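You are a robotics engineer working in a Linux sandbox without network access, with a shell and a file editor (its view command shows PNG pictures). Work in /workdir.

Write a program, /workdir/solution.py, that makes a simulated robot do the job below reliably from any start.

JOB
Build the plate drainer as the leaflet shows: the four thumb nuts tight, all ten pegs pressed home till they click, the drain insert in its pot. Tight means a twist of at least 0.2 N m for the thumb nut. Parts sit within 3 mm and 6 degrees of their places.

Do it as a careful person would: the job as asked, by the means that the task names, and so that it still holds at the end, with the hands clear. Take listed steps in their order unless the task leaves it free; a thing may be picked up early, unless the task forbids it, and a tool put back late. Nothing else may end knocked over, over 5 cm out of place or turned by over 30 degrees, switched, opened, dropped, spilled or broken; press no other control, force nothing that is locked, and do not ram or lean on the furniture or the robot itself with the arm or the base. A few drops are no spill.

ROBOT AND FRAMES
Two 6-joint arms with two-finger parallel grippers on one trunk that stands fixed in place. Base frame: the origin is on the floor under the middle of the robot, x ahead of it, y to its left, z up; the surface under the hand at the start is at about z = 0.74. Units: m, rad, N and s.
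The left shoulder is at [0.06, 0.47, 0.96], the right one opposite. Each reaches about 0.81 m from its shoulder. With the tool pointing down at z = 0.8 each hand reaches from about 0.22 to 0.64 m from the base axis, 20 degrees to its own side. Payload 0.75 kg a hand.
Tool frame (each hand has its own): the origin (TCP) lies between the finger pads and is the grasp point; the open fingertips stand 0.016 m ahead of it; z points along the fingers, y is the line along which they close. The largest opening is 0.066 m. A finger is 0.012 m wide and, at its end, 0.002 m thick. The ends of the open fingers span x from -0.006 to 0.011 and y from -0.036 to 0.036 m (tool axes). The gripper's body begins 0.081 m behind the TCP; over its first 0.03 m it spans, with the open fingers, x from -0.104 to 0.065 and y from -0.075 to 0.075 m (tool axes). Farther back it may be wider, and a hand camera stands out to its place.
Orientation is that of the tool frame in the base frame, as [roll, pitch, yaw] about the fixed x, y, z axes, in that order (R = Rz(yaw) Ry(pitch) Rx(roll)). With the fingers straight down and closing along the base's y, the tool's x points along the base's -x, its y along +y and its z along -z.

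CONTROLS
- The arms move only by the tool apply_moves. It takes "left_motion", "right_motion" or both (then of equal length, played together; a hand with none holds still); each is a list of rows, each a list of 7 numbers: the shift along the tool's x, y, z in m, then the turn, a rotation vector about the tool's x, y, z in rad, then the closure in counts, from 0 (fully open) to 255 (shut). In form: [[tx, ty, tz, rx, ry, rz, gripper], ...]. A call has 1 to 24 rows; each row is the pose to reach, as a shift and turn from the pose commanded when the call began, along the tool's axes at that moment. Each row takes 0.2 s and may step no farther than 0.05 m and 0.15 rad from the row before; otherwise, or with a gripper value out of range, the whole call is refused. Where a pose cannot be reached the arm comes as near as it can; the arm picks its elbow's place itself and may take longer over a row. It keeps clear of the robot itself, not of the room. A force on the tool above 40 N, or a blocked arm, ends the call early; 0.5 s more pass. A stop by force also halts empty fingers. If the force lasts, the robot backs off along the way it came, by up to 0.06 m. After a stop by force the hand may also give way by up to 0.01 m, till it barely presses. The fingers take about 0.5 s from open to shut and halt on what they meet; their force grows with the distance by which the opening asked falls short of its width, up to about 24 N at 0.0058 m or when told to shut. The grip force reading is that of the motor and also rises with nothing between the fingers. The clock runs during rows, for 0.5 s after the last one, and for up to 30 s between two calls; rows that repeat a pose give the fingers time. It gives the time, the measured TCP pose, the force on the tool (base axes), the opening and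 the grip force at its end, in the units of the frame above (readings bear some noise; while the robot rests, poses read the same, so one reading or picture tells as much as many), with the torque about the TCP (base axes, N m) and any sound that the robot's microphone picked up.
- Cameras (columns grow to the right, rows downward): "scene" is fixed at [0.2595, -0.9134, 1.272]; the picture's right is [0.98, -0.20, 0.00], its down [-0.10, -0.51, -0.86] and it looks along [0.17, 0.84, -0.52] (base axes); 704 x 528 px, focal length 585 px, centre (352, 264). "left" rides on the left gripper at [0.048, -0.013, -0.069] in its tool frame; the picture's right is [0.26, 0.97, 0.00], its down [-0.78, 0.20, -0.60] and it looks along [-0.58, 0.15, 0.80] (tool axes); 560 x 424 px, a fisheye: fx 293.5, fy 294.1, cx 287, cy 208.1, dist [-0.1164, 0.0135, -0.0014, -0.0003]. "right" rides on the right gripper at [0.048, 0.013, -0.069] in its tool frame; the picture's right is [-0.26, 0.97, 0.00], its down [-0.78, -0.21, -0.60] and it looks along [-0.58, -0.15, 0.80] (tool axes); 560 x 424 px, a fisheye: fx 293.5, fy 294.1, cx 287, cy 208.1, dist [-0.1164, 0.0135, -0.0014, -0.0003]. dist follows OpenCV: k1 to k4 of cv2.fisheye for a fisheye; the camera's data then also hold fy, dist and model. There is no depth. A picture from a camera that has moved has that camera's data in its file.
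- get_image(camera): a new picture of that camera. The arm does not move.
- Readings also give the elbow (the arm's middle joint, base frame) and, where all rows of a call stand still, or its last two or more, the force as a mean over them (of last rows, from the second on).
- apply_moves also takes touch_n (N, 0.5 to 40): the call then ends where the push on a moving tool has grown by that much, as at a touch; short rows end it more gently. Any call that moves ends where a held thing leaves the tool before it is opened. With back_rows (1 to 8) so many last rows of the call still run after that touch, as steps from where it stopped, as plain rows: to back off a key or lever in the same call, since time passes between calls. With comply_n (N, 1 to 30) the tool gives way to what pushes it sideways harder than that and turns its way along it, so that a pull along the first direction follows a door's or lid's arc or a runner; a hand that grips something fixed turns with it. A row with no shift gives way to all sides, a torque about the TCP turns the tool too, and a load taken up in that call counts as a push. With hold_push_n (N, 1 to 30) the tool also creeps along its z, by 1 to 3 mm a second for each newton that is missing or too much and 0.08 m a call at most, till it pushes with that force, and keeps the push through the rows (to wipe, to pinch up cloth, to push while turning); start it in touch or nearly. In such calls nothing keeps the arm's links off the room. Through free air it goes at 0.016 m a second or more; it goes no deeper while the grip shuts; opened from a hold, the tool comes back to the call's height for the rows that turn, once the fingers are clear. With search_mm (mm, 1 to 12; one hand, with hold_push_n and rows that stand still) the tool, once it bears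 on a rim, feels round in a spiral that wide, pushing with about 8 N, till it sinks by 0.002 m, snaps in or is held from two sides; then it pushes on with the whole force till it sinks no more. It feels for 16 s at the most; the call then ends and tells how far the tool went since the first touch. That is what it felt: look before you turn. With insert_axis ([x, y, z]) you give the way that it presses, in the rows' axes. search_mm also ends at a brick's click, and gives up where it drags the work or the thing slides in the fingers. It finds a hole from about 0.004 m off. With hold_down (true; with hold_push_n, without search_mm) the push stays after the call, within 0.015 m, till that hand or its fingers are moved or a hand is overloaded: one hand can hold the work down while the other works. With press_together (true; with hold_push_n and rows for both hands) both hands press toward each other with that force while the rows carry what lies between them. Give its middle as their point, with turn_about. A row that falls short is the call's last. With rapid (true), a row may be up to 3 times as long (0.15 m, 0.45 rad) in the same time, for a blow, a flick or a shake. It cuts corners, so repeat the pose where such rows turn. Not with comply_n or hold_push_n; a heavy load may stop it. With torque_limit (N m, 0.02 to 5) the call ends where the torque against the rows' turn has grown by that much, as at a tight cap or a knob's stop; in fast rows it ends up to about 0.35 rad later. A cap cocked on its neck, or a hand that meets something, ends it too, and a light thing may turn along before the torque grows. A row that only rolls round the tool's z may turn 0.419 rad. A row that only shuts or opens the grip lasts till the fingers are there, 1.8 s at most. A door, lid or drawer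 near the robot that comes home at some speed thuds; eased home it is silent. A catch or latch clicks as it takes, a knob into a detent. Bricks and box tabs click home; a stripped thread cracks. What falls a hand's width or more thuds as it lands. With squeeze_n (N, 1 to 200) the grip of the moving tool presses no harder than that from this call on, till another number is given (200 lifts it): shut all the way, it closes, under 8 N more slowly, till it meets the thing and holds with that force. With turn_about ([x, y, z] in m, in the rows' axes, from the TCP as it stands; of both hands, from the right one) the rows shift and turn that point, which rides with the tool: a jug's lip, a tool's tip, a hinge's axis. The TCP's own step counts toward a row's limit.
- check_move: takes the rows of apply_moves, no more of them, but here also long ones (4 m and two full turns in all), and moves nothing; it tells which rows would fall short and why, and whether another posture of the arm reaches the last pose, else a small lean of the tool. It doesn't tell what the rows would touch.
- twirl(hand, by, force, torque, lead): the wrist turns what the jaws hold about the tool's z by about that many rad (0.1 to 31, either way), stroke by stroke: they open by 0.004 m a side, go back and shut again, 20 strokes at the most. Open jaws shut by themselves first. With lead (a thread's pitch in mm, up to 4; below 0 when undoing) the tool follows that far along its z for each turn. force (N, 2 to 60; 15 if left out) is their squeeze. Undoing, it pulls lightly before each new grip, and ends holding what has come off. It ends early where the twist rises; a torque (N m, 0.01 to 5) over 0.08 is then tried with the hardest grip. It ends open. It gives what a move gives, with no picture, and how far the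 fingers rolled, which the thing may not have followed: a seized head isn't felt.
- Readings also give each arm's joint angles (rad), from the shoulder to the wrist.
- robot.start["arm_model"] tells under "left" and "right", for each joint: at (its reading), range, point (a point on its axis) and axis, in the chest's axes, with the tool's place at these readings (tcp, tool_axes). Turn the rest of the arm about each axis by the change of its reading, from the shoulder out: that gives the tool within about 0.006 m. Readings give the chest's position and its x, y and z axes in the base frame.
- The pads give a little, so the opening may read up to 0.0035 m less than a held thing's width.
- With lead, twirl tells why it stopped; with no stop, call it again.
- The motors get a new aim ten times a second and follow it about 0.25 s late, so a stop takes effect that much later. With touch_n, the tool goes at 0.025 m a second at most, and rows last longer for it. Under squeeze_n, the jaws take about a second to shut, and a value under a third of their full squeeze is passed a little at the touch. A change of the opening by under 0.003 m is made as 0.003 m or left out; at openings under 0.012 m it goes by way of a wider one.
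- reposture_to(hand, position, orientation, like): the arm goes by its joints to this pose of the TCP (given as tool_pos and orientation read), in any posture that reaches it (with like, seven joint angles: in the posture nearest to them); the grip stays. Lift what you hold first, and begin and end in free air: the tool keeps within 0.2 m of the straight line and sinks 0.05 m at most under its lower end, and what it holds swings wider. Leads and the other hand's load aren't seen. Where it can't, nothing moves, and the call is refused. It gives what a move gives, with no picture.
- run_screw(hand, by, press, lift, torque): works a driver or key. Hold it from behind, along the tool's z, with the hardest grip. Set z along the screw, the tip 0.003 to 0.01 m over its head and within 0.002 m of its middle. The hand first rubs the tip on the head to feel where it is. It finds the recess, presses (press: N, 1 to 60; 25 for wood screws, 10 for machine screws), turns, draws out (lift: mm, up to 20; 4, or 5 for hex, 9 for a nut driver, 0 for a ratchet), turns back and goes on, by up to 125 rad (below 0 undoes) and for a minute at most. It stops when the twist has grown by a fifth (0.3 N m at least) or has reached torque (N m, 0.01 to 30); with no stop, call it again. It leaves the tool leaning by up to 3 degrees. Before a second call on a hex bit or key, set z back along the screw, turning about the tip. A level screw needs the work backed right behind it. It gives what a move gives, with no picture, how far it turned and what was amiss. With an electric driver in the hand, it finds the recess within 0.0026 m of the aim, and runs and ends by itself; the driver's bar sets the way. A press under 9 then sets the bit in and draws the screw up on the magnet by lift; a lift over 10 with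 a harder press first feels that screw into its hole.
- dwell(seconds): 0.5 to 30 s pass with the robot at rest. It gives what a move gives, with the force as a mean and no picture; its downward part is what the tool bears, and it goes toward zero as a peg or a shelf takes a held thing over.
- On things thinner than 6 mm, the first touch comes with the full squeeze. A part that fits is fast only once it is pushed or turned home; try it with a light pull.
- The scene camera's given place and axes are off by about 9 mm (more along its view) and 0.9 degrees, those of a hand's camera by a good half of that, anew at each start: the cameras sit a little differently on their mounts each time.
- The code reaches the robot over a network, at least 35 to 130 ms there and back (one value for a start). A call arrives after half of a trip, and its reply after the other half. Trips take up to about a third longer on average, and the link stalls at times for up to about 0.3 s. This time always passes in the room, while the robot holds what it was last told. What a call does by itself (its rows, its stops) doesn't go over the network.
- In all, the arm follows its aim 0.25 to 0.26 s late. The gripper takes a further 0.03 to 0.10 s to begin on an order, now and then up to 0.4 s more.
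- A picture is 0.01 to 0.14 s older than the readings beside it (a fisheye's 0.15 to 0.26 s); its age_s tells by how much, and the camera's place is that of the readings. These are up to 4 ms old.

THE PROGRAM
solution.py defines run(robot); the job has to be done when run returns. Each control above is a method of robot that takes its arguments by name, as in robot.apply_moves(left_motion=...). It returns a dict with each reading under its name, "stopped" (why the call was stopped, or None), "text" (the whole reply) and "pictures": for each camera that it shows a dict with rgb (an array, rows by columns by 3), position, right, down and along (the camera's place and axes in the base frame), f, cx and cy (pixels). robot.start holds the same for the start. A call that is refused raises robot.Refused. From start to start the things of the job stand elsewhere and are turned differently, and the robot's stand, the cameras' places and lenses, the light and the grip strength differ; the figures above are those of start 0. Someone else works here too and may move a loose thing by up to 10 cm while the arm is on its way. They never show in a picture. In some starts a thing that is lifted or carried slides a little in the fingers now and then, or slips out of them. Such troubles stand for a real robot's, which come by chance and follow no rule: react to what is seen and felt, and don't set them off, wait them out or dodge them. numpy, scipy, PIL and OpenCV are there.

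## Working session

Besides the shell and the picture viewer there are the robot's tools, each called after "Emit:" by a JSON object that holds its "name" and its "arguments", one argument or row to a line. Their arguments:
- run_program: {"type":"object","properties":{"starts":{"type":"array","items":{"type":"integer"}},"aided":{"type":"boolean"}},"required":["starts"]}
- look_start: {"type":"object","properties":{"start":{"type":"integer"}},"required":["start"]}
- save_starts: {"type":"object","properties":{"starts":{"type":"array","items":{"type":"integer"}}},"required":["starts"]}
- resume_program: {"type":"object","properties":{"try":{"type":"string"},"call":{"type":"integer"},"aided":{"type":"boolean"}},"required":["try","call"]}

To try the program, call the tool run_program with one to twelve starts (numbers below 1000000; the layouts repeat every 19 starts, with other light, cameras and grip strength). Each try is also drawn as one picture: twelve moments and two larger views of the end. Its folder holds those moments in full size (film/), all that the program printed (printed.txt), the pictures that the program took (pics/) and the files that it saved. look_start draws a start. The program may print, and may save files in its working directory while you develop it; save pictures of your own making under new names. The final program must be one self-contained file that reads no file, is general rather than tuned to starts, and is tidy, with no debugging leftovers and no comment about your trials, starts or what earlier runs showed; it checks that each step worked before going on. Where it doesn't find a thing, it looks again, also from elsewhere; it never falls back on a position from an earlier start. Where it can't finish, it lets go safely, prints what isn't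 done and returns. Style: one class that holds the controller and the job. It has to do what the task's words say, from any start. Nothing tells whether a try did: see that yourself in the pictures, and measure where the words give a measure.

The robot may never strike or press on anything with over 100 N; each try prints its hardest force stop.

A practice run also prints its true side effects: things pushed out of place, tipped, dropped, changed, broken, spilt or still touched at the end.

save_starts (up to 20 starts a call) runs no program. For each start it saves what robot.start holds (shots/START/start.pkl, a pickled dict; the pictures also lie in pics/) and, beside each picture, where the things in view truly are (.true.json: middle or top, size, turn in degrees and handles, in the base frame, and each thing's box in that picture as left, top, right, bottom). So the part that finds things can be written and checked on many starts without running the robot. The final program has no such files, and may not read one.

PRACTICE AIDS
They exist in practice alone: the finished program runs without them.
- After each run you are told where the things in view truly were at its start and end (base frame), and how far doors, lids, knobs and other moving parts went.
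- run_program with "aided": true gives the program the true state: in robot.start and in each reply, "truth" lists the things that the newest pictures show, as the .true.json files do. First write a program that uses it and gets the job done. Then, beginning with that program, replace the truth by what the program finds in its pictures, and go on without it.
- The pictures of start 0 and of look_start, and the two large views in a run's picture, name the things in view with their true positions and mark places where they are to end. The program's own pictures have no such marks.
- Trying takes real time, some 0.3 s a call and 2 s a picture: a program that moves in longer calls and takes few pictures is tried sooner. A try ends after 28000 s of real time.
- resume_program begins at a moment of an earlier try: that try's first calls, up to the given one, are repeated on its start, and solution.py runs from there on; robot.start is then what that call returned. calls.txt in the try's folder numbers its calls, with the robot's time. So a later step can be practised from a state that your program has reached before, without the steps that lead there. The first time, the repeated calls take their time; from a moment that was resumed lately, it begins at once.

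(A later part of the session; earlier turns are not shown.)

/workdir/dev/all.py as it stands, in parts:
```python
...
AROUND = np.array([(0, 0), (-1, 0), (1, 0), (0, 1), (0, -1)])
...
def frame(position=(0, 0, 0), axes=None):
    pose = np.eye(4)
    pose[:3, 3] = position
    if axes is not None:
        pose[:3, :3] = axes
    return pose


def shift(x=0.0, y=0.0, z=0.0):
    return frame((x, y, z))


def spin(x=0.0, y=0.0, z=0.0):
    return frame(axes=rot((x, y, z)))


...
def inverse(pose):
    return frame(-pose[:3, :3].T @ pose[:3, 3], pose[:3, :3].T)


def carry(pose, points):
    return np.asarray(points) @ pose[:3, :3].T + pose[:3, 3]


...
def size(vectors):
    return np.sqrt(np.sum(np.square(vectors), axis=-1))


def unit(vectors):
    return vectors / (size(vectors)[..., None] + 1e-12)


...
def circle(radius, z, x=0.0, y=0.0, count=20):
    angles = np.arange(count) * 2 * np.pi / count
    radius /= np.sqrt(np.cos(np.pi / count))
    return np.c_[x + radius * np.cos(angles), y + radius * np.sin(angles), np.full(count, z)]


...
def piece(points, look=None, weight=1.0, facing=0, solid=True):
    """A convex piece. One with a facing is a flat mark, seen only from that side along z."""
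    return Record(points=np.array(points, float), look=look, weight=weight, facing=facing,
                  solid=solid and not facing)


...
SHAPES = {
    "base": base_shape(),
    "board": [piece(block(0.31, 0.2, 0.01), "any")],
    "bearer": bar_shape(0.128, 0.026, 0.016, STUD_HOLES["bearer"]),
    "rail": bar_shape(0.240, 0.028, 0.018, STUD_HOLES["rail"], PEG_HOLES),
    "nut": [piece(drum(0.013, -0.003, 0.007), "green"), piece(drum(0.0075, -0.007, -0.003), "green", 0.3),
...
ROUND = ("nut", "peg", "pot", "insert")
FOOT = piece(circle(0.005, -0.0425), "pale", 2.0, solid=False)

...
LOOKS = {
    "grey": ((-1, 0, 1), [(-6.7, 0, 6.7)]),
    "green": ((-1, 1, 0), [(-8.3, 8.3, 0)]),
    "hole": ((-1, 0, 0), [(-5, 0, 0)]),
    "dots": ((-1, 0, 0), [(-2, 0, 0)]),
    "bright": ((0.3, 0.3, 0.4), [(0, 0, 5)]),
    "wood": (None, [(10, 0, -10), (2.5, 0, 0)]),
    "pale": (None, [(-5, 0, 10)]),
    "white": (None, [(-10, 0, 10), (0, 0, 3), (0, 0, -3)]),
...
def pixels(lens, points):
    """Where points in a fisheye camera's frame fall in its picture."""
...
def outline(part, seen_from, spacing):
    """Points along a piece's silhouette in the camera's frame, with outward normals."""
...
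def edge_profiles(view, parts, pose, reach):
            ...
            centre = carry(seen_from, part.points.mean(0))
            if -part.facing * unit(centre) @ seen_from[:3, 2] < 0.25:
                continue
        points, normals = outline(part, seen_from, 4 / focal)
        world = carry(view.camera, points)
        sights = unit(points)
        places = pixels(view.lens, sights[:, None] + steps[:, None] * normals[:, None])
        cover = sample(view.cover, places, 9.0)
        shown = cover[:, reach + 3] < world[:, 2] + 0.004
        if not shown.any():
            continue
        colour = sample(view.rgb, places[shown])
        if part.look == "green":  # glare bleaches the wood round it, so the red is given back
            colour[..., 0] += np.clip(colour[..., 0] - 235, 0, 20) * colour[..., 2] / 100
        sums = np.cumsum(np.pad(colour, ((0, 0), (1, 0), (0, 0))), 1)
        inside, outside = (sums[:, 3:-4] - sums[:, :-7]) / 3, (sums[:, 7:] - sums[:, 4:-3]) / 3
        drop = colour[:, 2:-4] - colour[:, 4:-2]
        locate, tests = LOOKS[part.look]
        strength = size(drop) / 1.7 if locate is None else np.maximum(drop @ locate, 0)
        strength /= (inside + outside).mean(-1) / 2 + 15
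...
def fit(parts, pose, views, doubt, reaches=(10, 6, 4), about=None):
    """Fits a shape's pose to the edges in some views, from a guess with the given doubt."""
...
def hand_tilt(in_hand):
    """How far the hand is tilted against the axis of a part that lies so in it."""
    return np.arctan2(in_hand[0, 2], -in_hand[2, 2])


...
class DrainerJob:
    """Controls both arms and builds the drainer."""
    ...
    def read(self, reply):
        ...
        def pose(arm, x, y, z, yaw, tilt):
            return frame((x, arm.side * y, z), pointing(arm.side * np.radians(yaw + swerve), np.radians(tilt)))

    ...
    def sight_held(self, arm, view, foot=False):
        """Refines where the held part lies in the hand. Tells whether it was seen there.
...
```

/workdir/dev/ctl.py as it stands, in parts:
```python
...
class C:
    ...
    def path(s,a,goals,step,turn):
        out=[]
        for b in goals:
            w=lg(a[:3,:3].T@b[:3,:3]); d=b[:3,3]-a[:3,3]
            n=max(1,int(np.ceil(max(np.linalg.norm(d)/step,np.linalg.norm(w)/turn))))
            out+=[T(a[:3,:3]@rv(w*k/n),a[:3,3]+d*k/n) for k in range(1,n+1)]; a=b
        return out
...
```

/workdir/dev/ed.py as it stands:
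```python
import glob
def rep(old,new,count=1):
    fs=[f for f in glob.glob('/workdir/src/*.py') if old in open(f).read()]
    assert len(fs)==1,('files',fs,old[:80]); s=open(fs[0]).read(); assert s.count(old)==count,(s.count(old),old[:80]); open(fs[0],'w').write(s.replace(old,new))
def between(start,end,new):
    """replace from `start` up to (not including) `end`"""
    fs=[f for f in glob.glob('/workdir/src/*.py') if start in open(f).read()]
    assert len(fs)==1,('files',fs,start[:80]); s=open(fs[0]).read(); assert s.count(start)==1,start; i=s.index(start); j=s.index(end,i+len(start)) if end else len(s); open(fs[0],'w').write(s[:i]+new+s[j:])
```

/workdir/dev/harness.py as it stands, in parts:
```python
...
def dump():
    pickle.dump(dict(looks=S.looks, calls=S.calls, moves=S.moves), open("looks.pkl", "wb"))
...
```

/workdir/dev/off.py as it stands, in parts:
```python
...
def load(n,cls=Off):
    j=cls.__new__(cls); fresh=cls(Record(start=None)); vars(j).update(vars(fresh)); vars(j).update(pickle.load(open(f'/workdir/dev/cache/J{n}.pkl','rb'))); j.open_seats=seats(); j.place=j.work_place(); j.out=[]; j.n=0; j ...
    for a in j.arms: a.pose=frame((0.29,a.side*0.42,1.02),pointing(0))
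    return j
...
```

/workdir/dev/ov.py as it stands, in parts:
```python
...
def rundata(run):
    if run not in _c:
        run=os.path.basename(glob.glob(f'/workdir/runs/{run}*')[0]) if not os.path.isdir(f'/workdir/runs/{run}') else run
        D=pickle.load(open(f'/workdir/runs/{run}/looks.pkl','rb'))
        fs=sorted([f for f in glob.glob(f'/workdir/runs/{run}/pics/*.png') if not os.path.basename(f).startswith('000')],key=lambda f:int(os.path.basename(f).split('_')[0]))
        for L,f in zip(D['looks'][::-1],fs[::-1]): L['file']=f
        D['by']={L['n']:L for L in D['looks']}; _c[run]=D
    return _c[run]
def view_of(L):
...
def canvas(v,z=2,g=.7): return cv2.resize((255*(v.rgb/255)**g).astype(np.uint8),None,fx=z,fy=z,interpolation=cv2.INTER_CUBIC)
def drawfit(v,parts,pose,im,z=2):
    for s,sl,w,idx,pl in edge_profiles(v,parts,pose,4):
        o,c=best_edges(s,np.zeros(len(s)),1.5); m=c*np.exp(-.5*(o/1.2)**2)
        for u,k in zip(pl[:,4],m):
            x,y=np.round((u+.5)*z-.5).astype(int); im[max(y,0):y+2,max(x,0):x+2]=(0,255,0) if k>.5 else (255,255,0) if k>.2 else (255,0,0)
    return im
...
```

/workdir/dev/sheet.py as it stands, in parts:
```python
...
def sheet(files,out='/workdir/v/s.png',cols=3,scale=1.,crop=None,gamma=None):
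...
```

View /workdir/v/s.png

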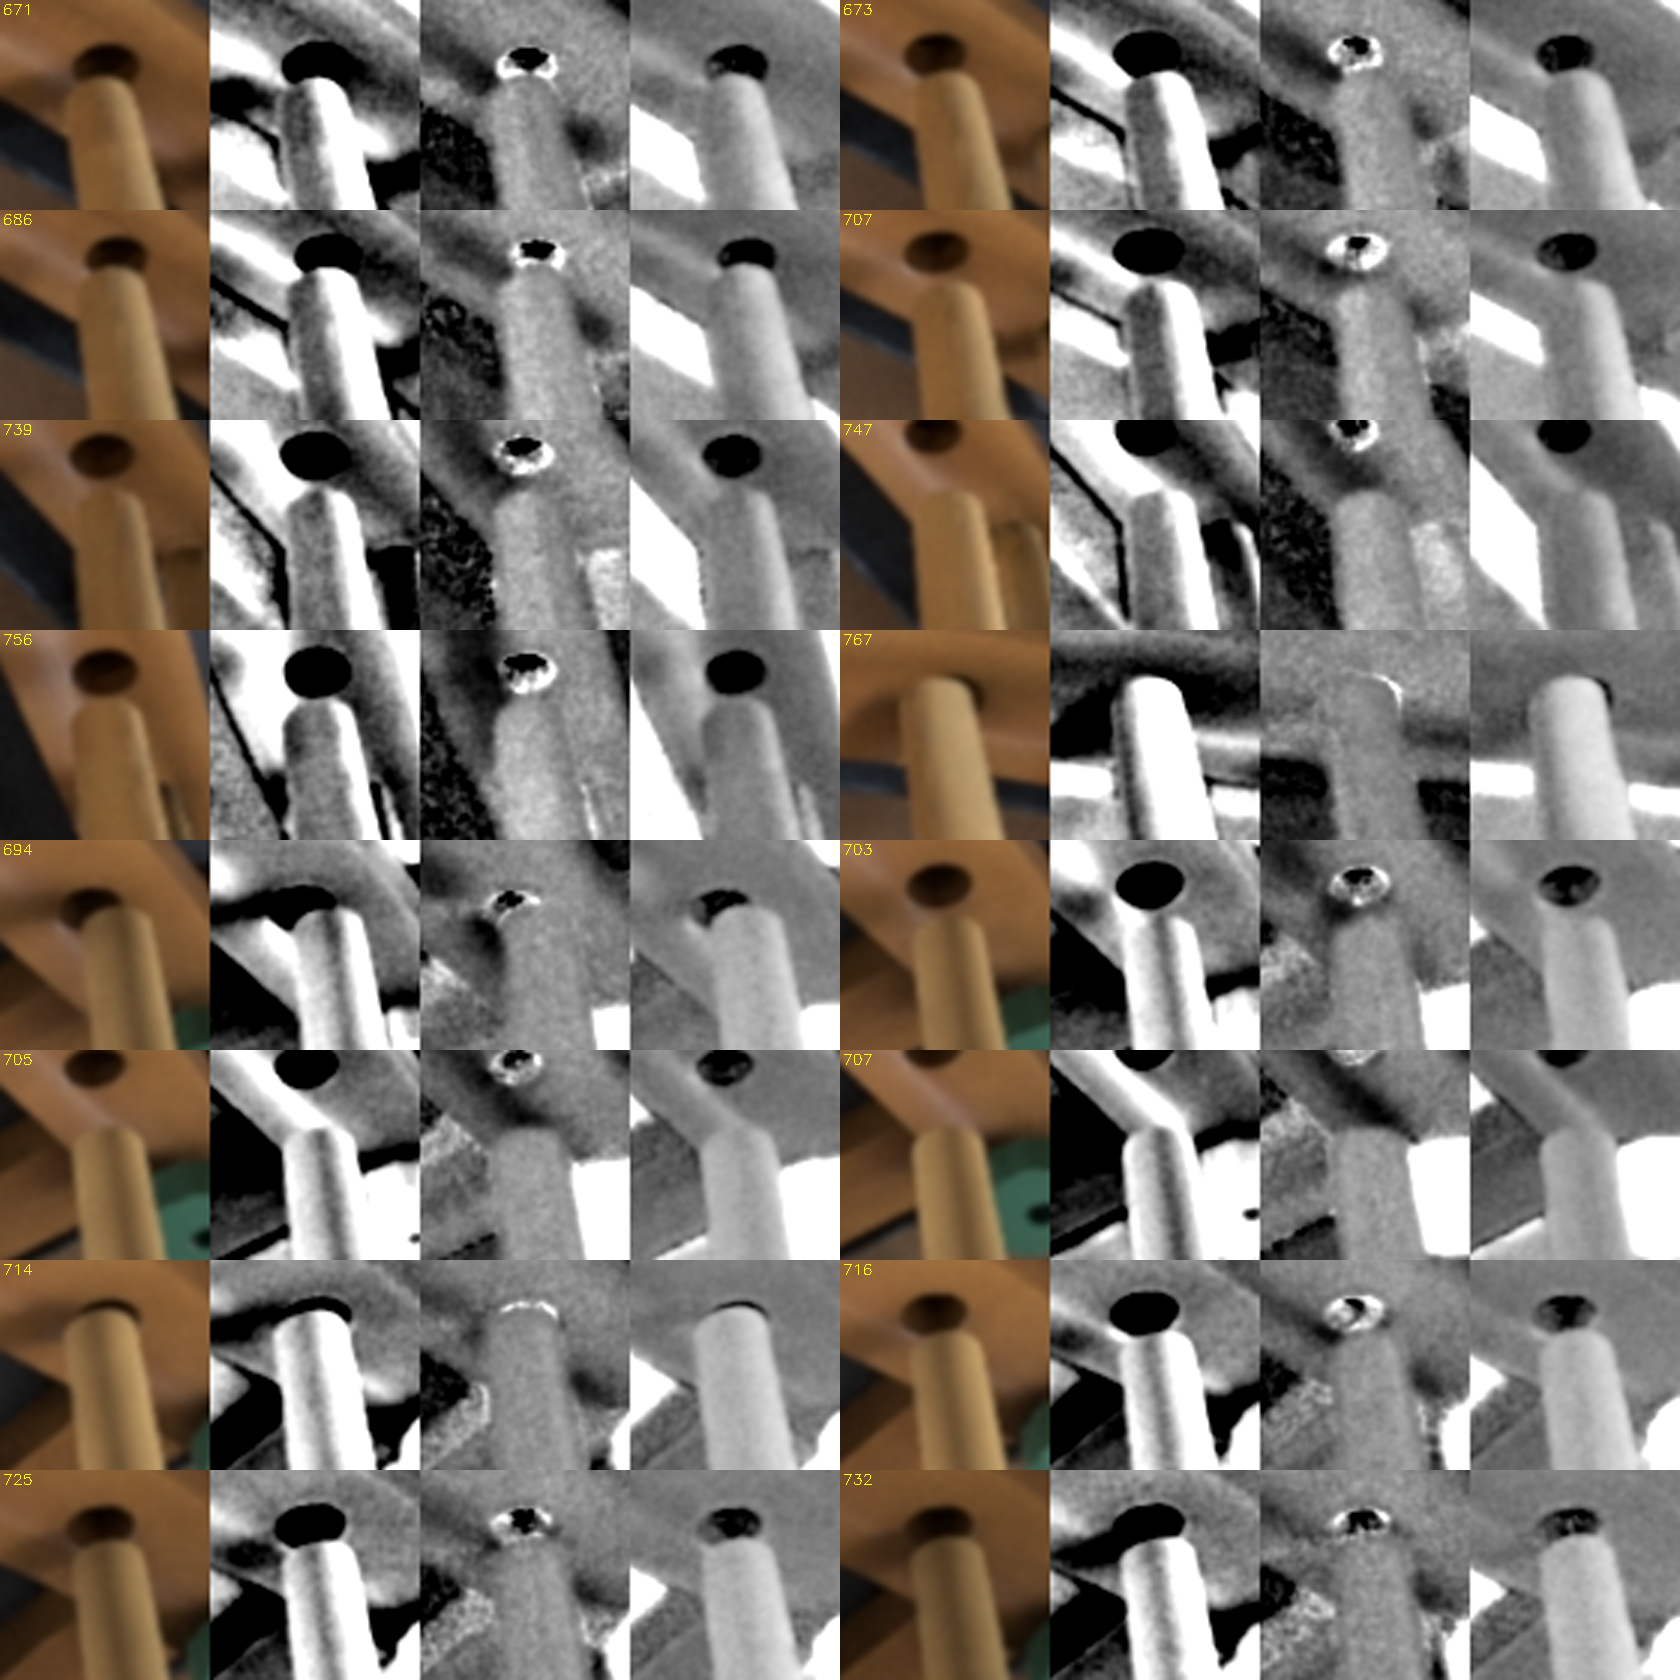

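```bash
cd /workdir && cat > dev/t46.py <<'E'
exec(open('/workdir/dev/t14.py').read().split("if __name__")[0])
import re
def items():
    out=[]
    for d in sorted(glob.glob('/workdir/runs/0*')):
        r=os.path.basename(d)
        if int(r[:3]) in (46,47,49,53,54):
            n=None
            for l in open(d+'/log.txt'):
                m=re.match(r'\s*look #(\d+)',l)
                if m: n=int(m[1])
                if re.match(r'\s*- sight_held \w+ True',l): out.append((r,n))
    return out
_bf=best_fit; last=[None]
def best_fit(*a,**k):
    last[0]=_bf(*a,**k); return last[0]
def one(it):
    run,n=it; L=rundata(run)['by'][n]; v=view_of(L)
    arm=Record(mount=L['mount'],held=Record(kind='peg'),in_hand=L['held'][1],pose=L['pose']); last[0]=None; t0=time.process_time()
    seen=DrainerJob.sight_held(None,arm,v,True); b=last[0]
    return it,(seen,b.score if b else 0,b.scores if b else None,b.pose if b else arm.in_hand,time.process_time()-t0)
if __name__=='__main__':
    exec(sys.argv[2] if len(sys.argv)>2 else '')
    with mp.Pool(2) as p: R=dict(p.map(one,items(),20))
    pickle.dump(R,open(f'/tmp/t46_{sys.argv[1]}.pkl','wb'))
    s=np.array([r[1] for r in R.values()]); print(sys.argv[1],len(R),'unseen',sum(not r[0] for r in R.values()),'score pct',np.percentile(s,[1,5,10,25,50]),'<.55',(s<.55).sum(),'time',np.mean([r[4] for r in R.values()]))
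E
time ./py dev/t46.py old; ./py dev/t46.py y 'LOOKS["pale"]=(None,[(-5,0,10),(-15,15,0),(-10,20,-10)])'
```

```text
old 362 unseen 31 score pct [0.4579 0.4922 0.5507 0.6049 0.6633] <.55 36 time 0.24029846874309388
y 362 unseen 9 score pct [0.473  0.5441 0.572  0.6381 0.6963] <.55 21 time 0.20300336916298337
real	0m49.839s
user	1m34.060s
sys	0m0.497s
```

```bash
cd /workdir && cat > dev/t47.py <<'E'
exec(open('/workdir/dev/t14.py').read().split("if __name__")[0])
A,B=(pickle.load(open(f'/tmp/t46_{k}.pkl','rb')) for k in sys.argv[1:3])
thr=float(sys.argv[3]) if len(sys.argv)>3 else .55
ims=[]
for it in A:
    a,b=A[it],B[it]; fa,fb=(carry(x[3],np.array([0,0,-.0425])) for x in (a,b)); d=size(fa-fb)*1000
    if d>1.5 or b[1]<thr or not b[0]:
        L=rundata(it[0])['by'][it[1]]; v=view_of(L); z=3; im=canvas(v,z)
        for x,col in ((a,(255,0,0)),(b,(0,255,255))):
            for part in SHAPES['peg']:
                for u in pixels(v.lens,outline(part,inverse(L['mount'])@x[3],.025)[0]): cv2.circle(im,tuple(np.round((u+.5)*z-.5).astype(int)),1,col,-1)
        p=pixels(v.lens,carry(inverse(L['mount'])@b[3],np.array([0,0,0.]))).astype(int)
        x0=max(p[0]-45,0); c=im[0:250*z,x0*z:(x0+90)*z].copy()
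        for k,t in enumerate(('%s %d'%(it[0][9:],it[1]),'%d %.2f'%a[:2],'%d %.2f'%b[:2],'d%.1f'%d)): cv2.putText(c,t,(2,600+30*k),0,.9,(255,255,0),2)
        ims.append(c)
print(len(ims)); sheet(ims[:48],'/workdir/v/s.png',12,.55)
E
./py dev/t47.py old y
```

```text
57
```

View /workdir/v/s.png

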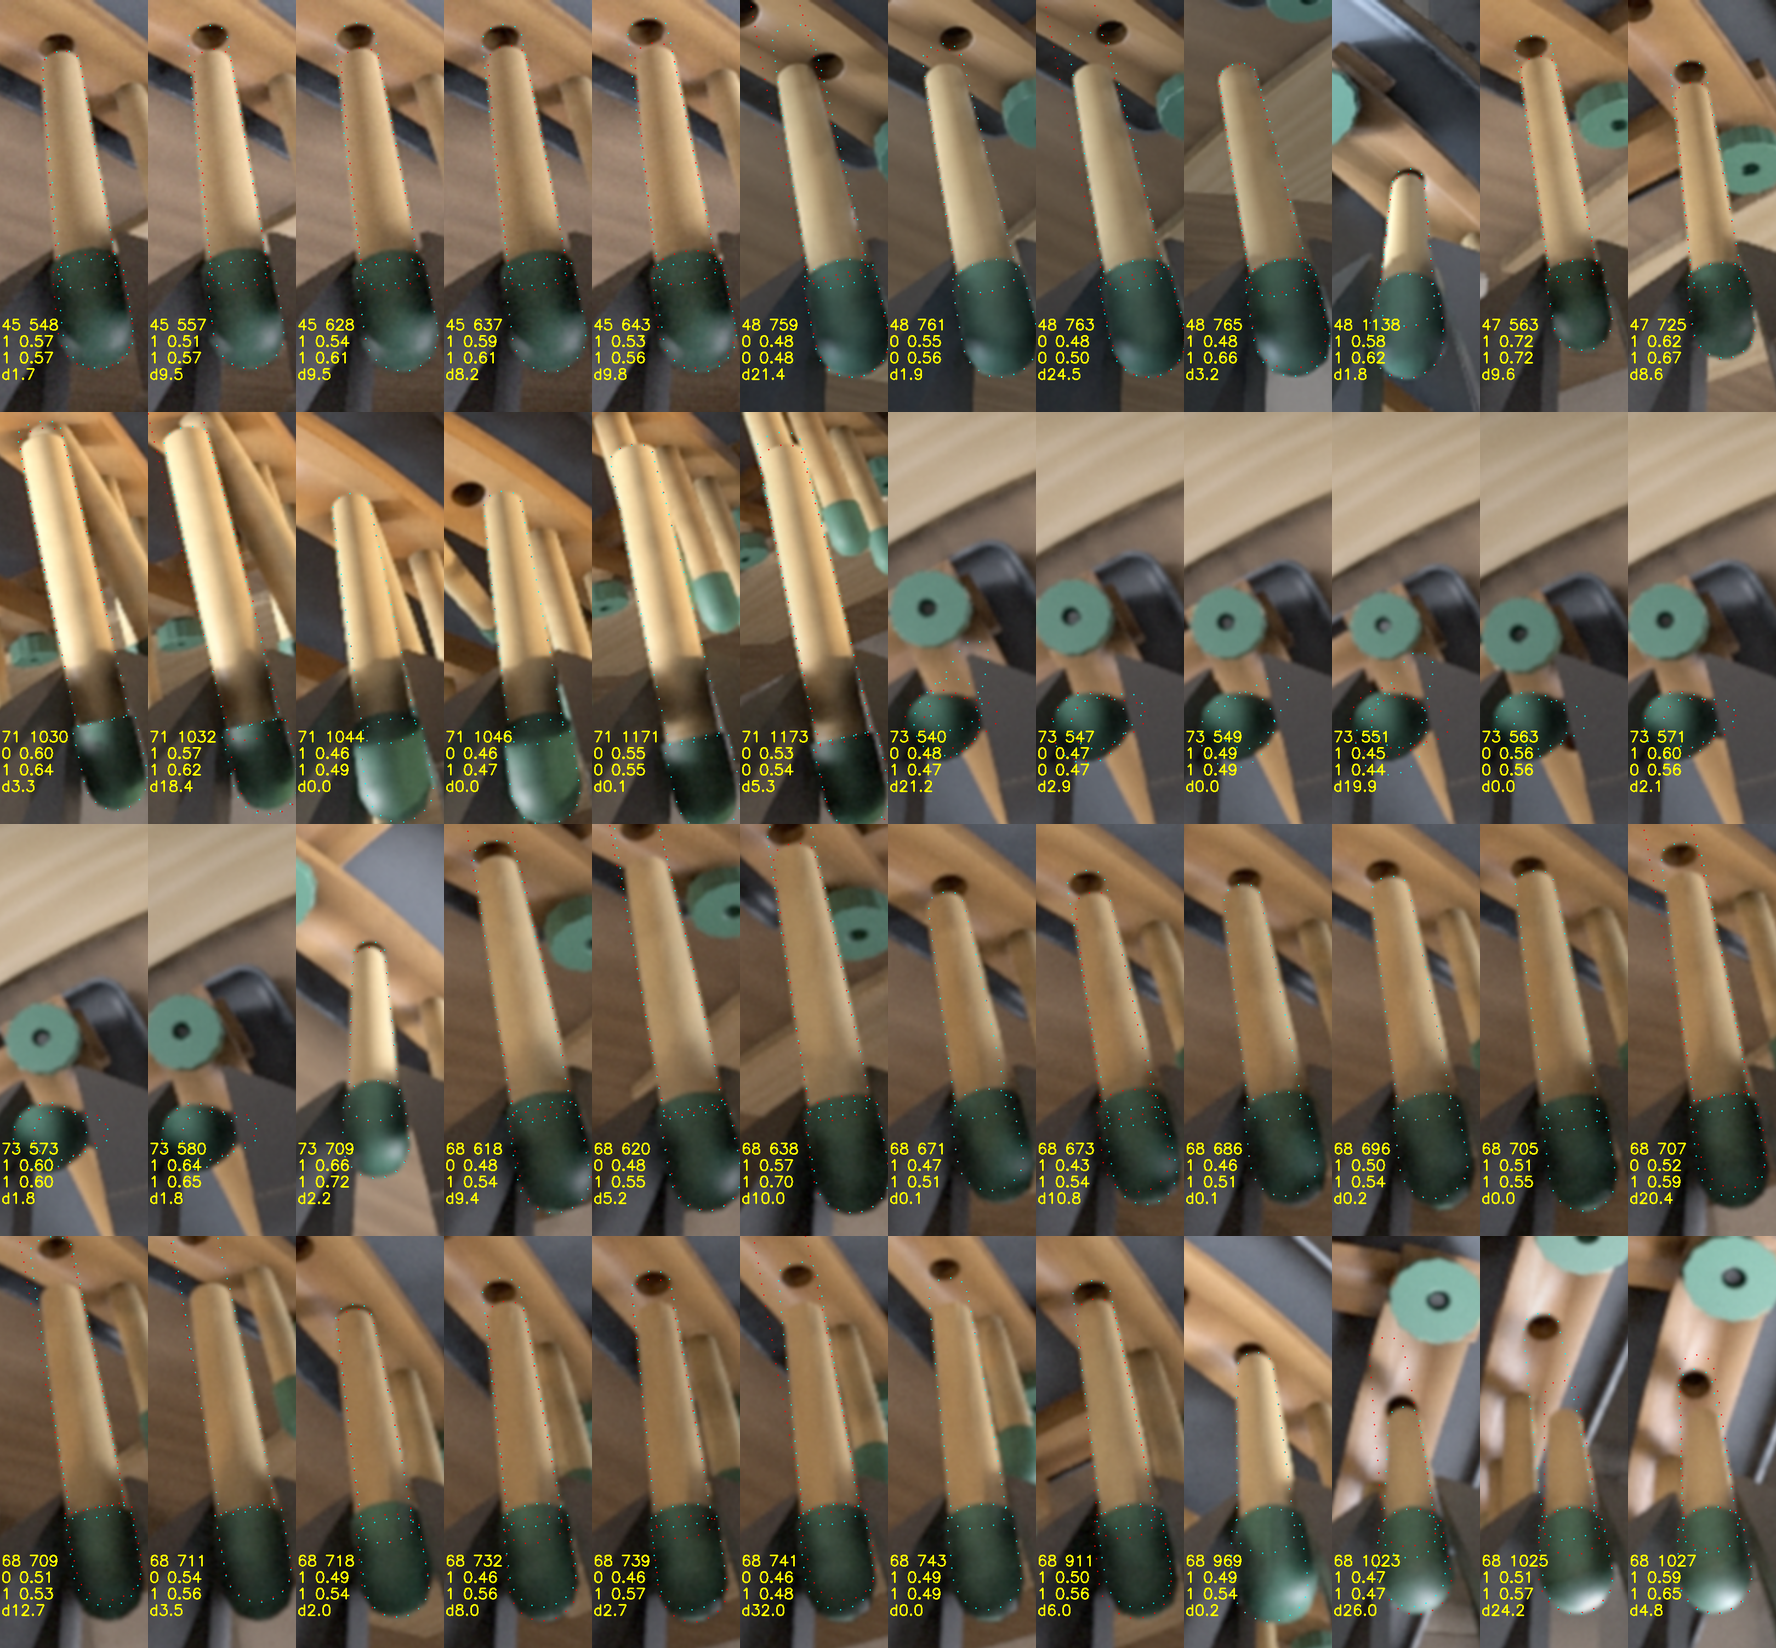

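```bash
cd /workdir && cat > dev/t48.py <<'E'
exec(open('/workdir/dev/t14.py').read().split("if __name__")[0])
LOOKS["pale"]=(None,[(-5,0,10),(-15,15,0),(-8,22,-8)])
rng=np.random.default_rng(0); ims=[]
for run,n in [('054_start68',671),('054_start68',673),('054_start68',686),('054_start68',739),('054_start68',618),('047_start45',557),('047_start45',628),('047_start48',759),('054_start68',1023),('054_start68',1025)]:
    L=rundata(run)['by'][n]; v=view_of(L); own=[Record(lens=v.lens,rgb=v.rgb,cover=v.hand,camera=L['mount'])]
    pads=np.array([.003,0,.008]); res=[]
    for k in range(300):
        g=shift(*rng.normal(0,[.005,.001,.005]))@frame(pads)@spin(rng.normal(0,.02),rng.normal(0,.1))@frame(-pads)@L['held'][1]
        res.append(fit(SHAPES['peg']+[FOOT],g,own,[0.002,0.0007,0.002,0.02,0.05,0.02],about=pads))
    res.sort(key=lambda r:-r.score); b=res[0]
    cap=lambda p:carry(p,np.array([0,0,.031]))*1000
    print(run,n,'prior cap',cap(L['held'][1]).round(1),'tilt %.2f'%hand_tilt(L['held'][1]),'best',['%.2f'%r.score for r in res[:30:5]],b.scores.round(2),cap(b.pose).round(1),'tilt %.2f'%hand_tilt(b.pose),'side %.3f'%b.pose[1,2])
    z=4; im=canvas(v,z); drawfit(own[0],SHAPES['peg']+[FOOT],b.pose,im,z)
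    p=pixels(v.lens,carry(inverse(L['mount'])@b.pose,np.array([0,0,0.]))).astype(int); x0=max(p[0]-45,0); ims.append(im[0:250*z,x0*z:(x0+90)*z].copy())
sheet(ims,'/workdir/v/s.png',5,1)
E
./py dev/t48.py
```

```text
054_start68 671 prior cap [ 3.7 -0.   2.7] tilt -0.52 best ['0.70', '0.54', '0.48', '0.45', '0.43', '0.42'] [0.81 0.8  0.55] [5.1 1.9 0.5] tilt -0.49 side 0.043
054_start68 673 prior cap [ 0.5 -0.5 10.1] tilt -0.56 best ['0.59', '0.45', '0.44', '0.43', '0.42', '0.41'] [0.68 0.74 0.43] [4.7 1.5 1.2] tilt -0.49 side 0.040
054_start68 686 prior cap [ 0.8 -0.4  9.4] tilt -0.55 best ['0.62', '0.52', '0.47', '0.45', '0.44', '0.43'] [0.76 0.79 0.44] [4.7 1.5 0.6] tilt -0.52 side 0.018
054_start68 739 prior cap [-1.1  0.5  6.7] tilt -0.58 best ['0.57', '0.46', '0.45', '0.43', '0.42', '0.42'] [0.76 0.76 0.33] [ 4.8  1.5 -0.1] tilt -0.48 side -0.018
054_start68 618 prior cap [4.2 0.  0.8] tilt -0.68 best ['0.66', '0.60', '0.54', '0.52', '0.51', '0.49'] [0.81 0.8  0.5 ] [ 6.6  1.8 -2.7] tilt -0.65 side 0.021
047_start45 557 prior cap [ 0.3 -0.2  7.7] tilt -0.60 best ['0.66', '0.55', '0.53', '0.51', '0.51', '0.50'] [0.91 0.81 0.42] [5.1 0.8 1.5] tilt -0.53 side 0.028
047_start45 628 prior cap [ 1.4 -0.1  5.4] tilt -0.61 best ['0.67', '0.60', '0.55', '0.54', '0.53', '0.52'] [0.89 0.76 0.45] [5.2 0.7 0.7] tilt -0.54 side 0.044
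047_start48 759 prior cap [3.8 0.  0.9] tilt -0.52 best ['0.60', '0.49', '0.44', '0.42', '0.40', '0.39'] [0.5  0.72 0.57] [ 2.8 -0.2  3. ] tilt -0.56 side 0.060
054_start68 1023 prior cap [3.5 0.  1.7] tilt 0.00 best ['0.53', '0.47', '0.46', '0.43', '0.39', '0.38'] [0.83 0.57 0.33] [ 5.   2.3 -1.2] tilt 0.02 side 0.036
054_start68 1025 prior cap [0.2 0.7 6.3] tilt -0.37 best ['0.44', '0.41', '0.40', '0.38', '0.38', '0.37'] [0.65 0.39 0.34] [1.6 1.1 5.4] tilt -0.59 side -0.017
```

View /workdir/v/s.png

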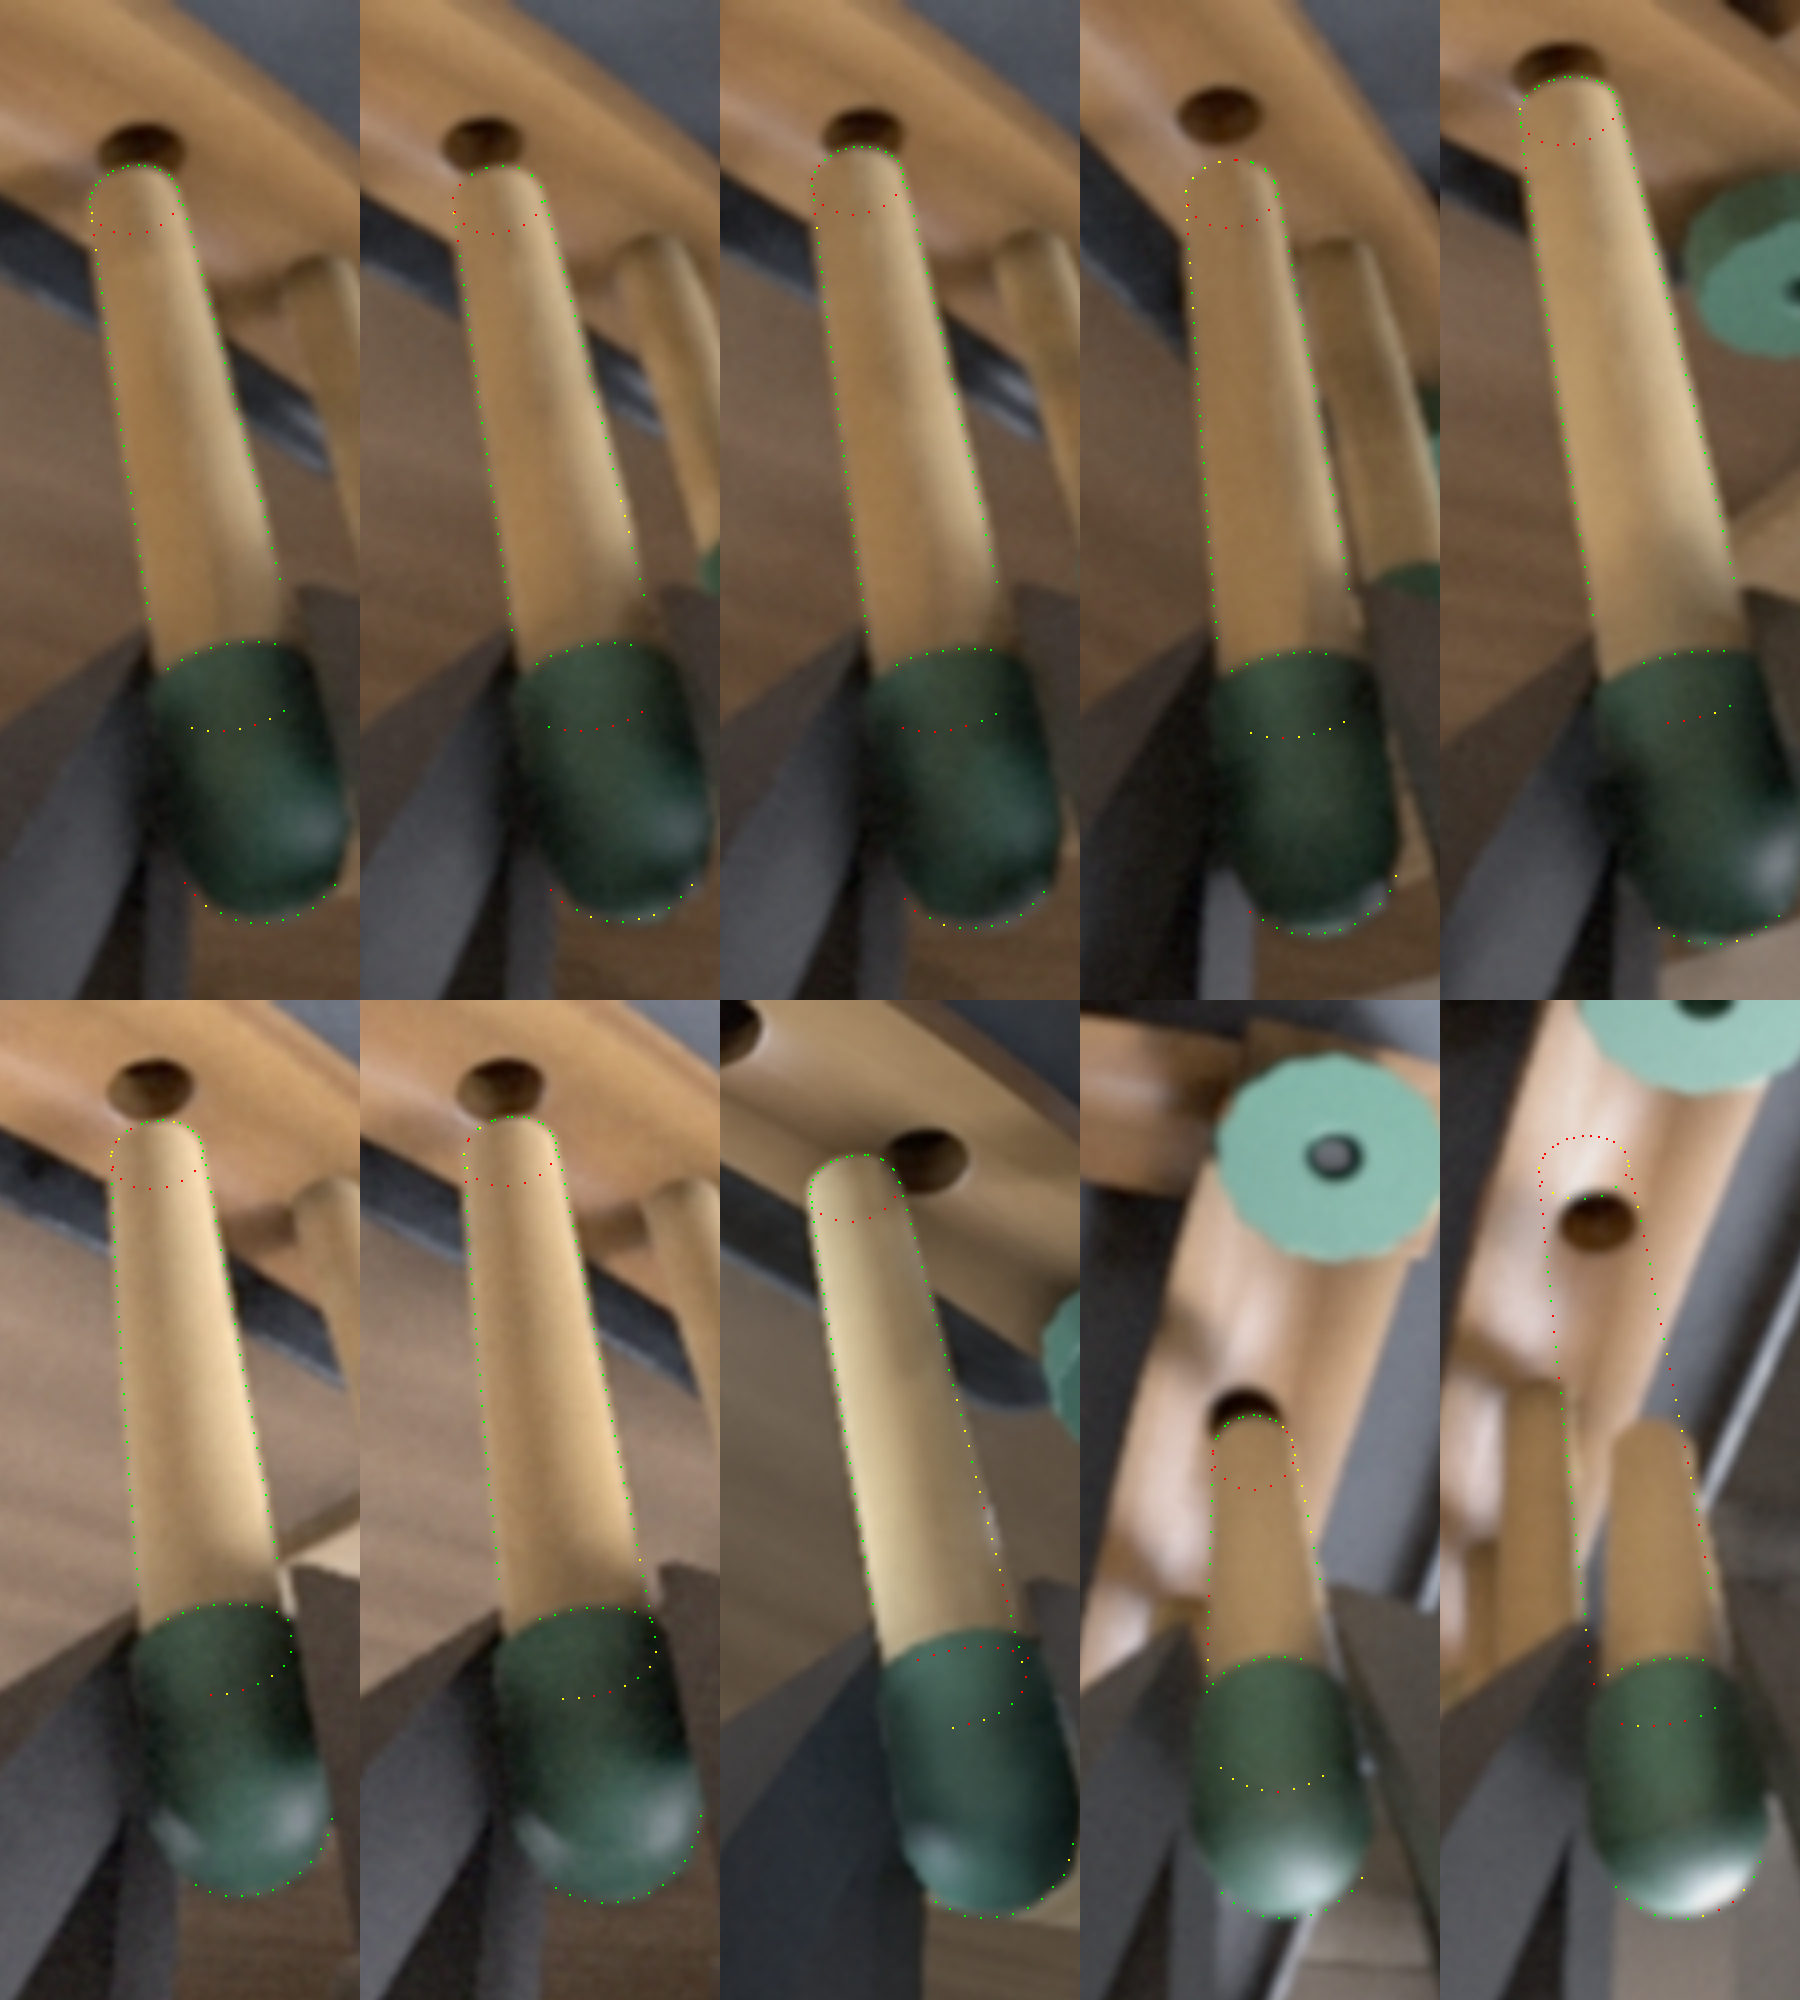

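```bash
cd /workdir && cp -r src /tmp/src_ctx16a && cat > dev/e1.py <<'E'
exec(open('/workdir/dev/ed.py').read())
rep('''    "pale": (None, [(-5, 0, 10)]),''','''    "foot": (None, [(-5, 0, 10), (-15, 15, 0), (-8, 22, -8)]),''')
rep('''FOOT = piece(circle(0.005, -0.0425), "pale", 2.0, solid=False)''','''FOOT = piece(circle(0.005, -0.0425), "foot", 2.0, solid=False)''')
rep('''        shown = cover[:, reach + 3] < world[:, 2] + 0.004
''','''        shown = cover[:, reach + 3] < world[:, 2] + 0.004
        if part.look == "foot":
            shown &= normals @ seen_from[:3, 2] < 0
''')
E
python3 dev/e1.py; grep -n '"pale"' src/*.py; cat dev/load.py | head; cat > dev/t49.py <<'E'
exec(open('/workdir/dev/t46.py').read().split("if __name__")[0])
pads=np.array([.003,0,.008])
def brute(it):
    run,n=it; L=rundata(run)['by'][n]; v=view_of(L); own=[Record(lens=v.lens,rgb=v.rgb,cover=v.hand,camera=L['mount'])]; rng=np.random.default_rng(0)
    P=SHAPES['peg']+[FOOT]; dbt=[0.002,0.0012,0.002,0.02,0.05,0.02]; res=[]
    for k in range(260):
        g=shift(*rng.normal(0,[.003,.001,.003]))@frame(pads)@spin(rng.normal(0,.02),rng.normal(0,.13))@frame(-pads)@L['held'][1]
        res.append(fit(P,g,own,dbt,about=pads))
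    for rnd in range(3):
        res.sort(key=lambda r:-r.score); res=res[:10]
        res+=[fit(P,shift(*rng.normal(0,[.0015,.0006,.0015]))@r.pose,own,dbt,about=pads) for r in res for _ in range(2)]
    b=max(res,key=lambda r:r.score); return it,(b.scores[-1]>.5,b.score,b.scores,b.pose,0)
if __name__=='__main__':
    with mp.Pool(2) as p: R=dict(p.map(brute,items(),10))
    pickle.dump(R,open('/tmp/t46_brute.pkl','wb'))
    s=np.array([r[1] for r in R.values()]); f=np.array([r[2][-1] for r in R.values()]); print(np.percentile(s,[1,5,10,25,50]),np.percentile(f,[1,3,5,10,25,50]))
E
time ./py dev/t49.py
```

```text
import glob as _g
_src=''.join(open(f).read() for f in sorted(_g.glob('/workdir/src/*.py'))); open('/workdir/dev/all.py','w').write(_src)
exec(compile(_src,'/workdir/dev/all.py','exec'))
LOG=[]Traceback (most recent call last):
  File "/workdir/dev/t49.py", line 1, in <module>
    exec(open('/workdir/dev/t46.py').read().split("if __name__")[0])
    ~~~~^^^^^^^^^^^^^^^^^^^^^^^^^^^^^^^^^^^^^^^^^^^^^^^^^^^^^^^^^^^^
  File "<string>", line 1
    exec(open('/workdir/dev/t14.py').read().split("
                                                  ^
SyntaxError: unterminated string literal (detected at line 1)

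real	0m0.055s
user	0m0.044s
sys	0m0.008s
```

```bash
cd /workdir && sed -i "1s/.*/exec(open('\/workdir\/dev\/t46.py').read().rsplit('if __name__',1)[0])/" dev/t49.py && time ./py dev/t49.py
```

```text
[0.6135 0.7141 0.7661 0.8109 0.8553] [0.     0.3303 0.4709 0.641  0.8099 0.9196]
real	6m22.155s
user	12m31.845s
sys	0m0.625s
```

```bash
cd /workdir && cat > dev/t50.py <<'E'
exec(open('/workdir/dev/t46.py').read().rsplit('if __name__',1)[0])
T=pickle.load(open('/tmp/t46_brute.pkl','rb'))
pads=np.array([.003,0,.008])
def variant(it):
    run,n=it; L=rundata(run)['by'][n]; view=view_of(L); t0=time.process_time()
    own=[Record(lens=view.lens,rgb=view.rgb,cover=view.hand,camera=L['mount'])]; in_hand=L['held'][1]
    parts,doubt=SHAPES['peg'],[0.002,DY,0.002,0.02,0.05,0.02]
    best=None
    for x,z,pitch in [(0,0,0)]+list(product((-0.004,0.004),(0,0.006),(-0.12,0.12))):
        result=fit(parts,shift(x,0,z)@spin(y=pitch)@in_hand,own,doubt,(16,8,4),pads)
        if best is None or result.score>best.score+0.03: best=result
        if best.score>0.6: break
    swings=[frame(pads)@spin(y=pitch)@frame(-pads) for pitch in np.arange(-0.5,0.51,0.05)]
    best=_bf(parts+[FOOT],[s@best.pose for s in swings],own,doubt,about=pads)
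    if best.score<TH:
        guesses=[shift(x,y,z)@s@in_hand for x,z in AROUND*0.004 for y in YS for s in swings]
        best=_bf(parts+[FOOT],[best.pose]+guesses,own,doubt,about=pads)
    for _ in range(POL):
        best=_bf(parts+[FOOT],[shift(y=y)@best.pose for y in PY],own,doubt,about=pads)
    return it,(best.scores[-1]>.5,best.score,best.scores,best.pose,time.process_time()-t0)
def report(name,R):
    bad=0; lat=[]; alo=[]; uns=0; badseen=[]
    for it,r in R.items():
        t=T[it]
        if not t[0] or t[1]<.65: continue
        cam=rundata(it[0])['by'][it[1]]['mount'][:3,3]
        fa,fb=(carry(x[3],np.array([0,0,-.0425])) for x in (t,r)); s=unit(fa-cam); d=fb-fa; a=d@s; l=size(d-a*s)
        if not r[0]: uns+=1; continue
        lat.append(l*1000); alo.append(abs(a)*1000)
        if l>.001 or abs(a)>.004: badseen.append((it[0][9:],it[1],round(l*1000,1),round(a*1000,1),round(r[1],2),round(t[1],2)))
    print(name,'n',len(lat),'unseen',uns,'lat',np.percentile(lat,[50,90,97]).round(2),'along',np.percentile(alo,[50,90,97]).round(2),'bad',len(badseen),'time %.2f'%np.mean([r[4] for r in R.values()]))
    return badseen
if __name__=='__main__':
    report('old',pickle.load(open('/tmp/t46_old.pkl','rb')))
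    for cfg in sys.argv[1:]:
        DY,TH,YS,POL,PY=eval(cfg)
        with mp.Pool(2) as p: R=dict(p.map(variant,items(),10))
        pickle.dump(R,open('/tmp/t46_v.pkl','wb')); b=report(cfg,R)
        if len(b)<14: print([tuple(map(str,x)) for x in b])
E
time ./py dev/t50.py ".0007,.7,(0,),0,()" ".0015,.7,(0,),0,()" ".0015,.7,(0,),2,(0,.001,-.001)" ".0015,.75,(-.001,.001),2,(0,.001,-.001)"
```

```text
old n 320 unseen 22 lat [0.07 0.22 0.35] along [0.28 1.68 2.76] bad 6 time 0.24
.0007,.7,(0,),0,() n 336 unseen 6 lat [0.06 0.21 0.4 ] along [0.29 1.76 2.86] bad 8 time 0.25
[('48', '759', '21.4', '-20.3', '0.52', '0.92'), ('48', '763', '7.5', '-4.7', '0.7', '0.89'), ('71', '1030', '3.2', '-4.1', '0.78', '0.78'), ('68', '671', '0.5', '6.8', '0.61', '0.88'), ('68', '673', '0.4', '6.4', '0.56', '0.79'), ('68', '686', '0.3', '5.0', '0.57', '0.8'), ('68', '696', '0.4', '5.1', '0.62', '0.82'), ('68', '1023', '0.4', '7.4', '0.53', '0.7')]
.0015,.7,(0,),0,() n 336 unseen 6 lat [0.05 0.2  0.38] along [0.22 1.59 2.39] bad 3 time 0.23
[('48', '763', '7.3', '-4.7', '0.72', '0.89'), ('71', '1030', '1.6', '-1.9', '0.77', '0.78'), ('68', '673', '0.5', '4.5', '0.58', '0.79')]
.0015,.7,(0,),2,(0,.001,-.001) n 335 unseen 7 lat [0.02 0.17 0.3 ] along [0.12 0.81 2.06] bad 3 time 0.27
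[('48', '763', '7.4', '-4.7', '0.72', '0.89'), ('71', '1030', '1.6', '-1.9', '0.77', '0.78'), ('68', '673', '0.5', '4.4', '0.58', '0.79')]
.0015,.75,(-.001,.001),2,(0,.001,-.001) n 336 unseen 6 lat [0.02 0.16 0.31] along [0.12 0.77 2.64] bad 5 time 0.49
[('48', '759', '27.8', '5.3', '0.63', '0.92'), ('48', '763', '7.4', '-4.7', '0.72', '0.89'), ('71', '1030', '1.6', '-1.9', '0.77', '0.78'), ('71', '1032', '3.4', '-7.4', '0.78', '0.79'), ('68', '732', '0.4', '5.4', '0.57', '0.81')]
real	4m28.160s
user	7m51.925s
sys	0m1.022s
```

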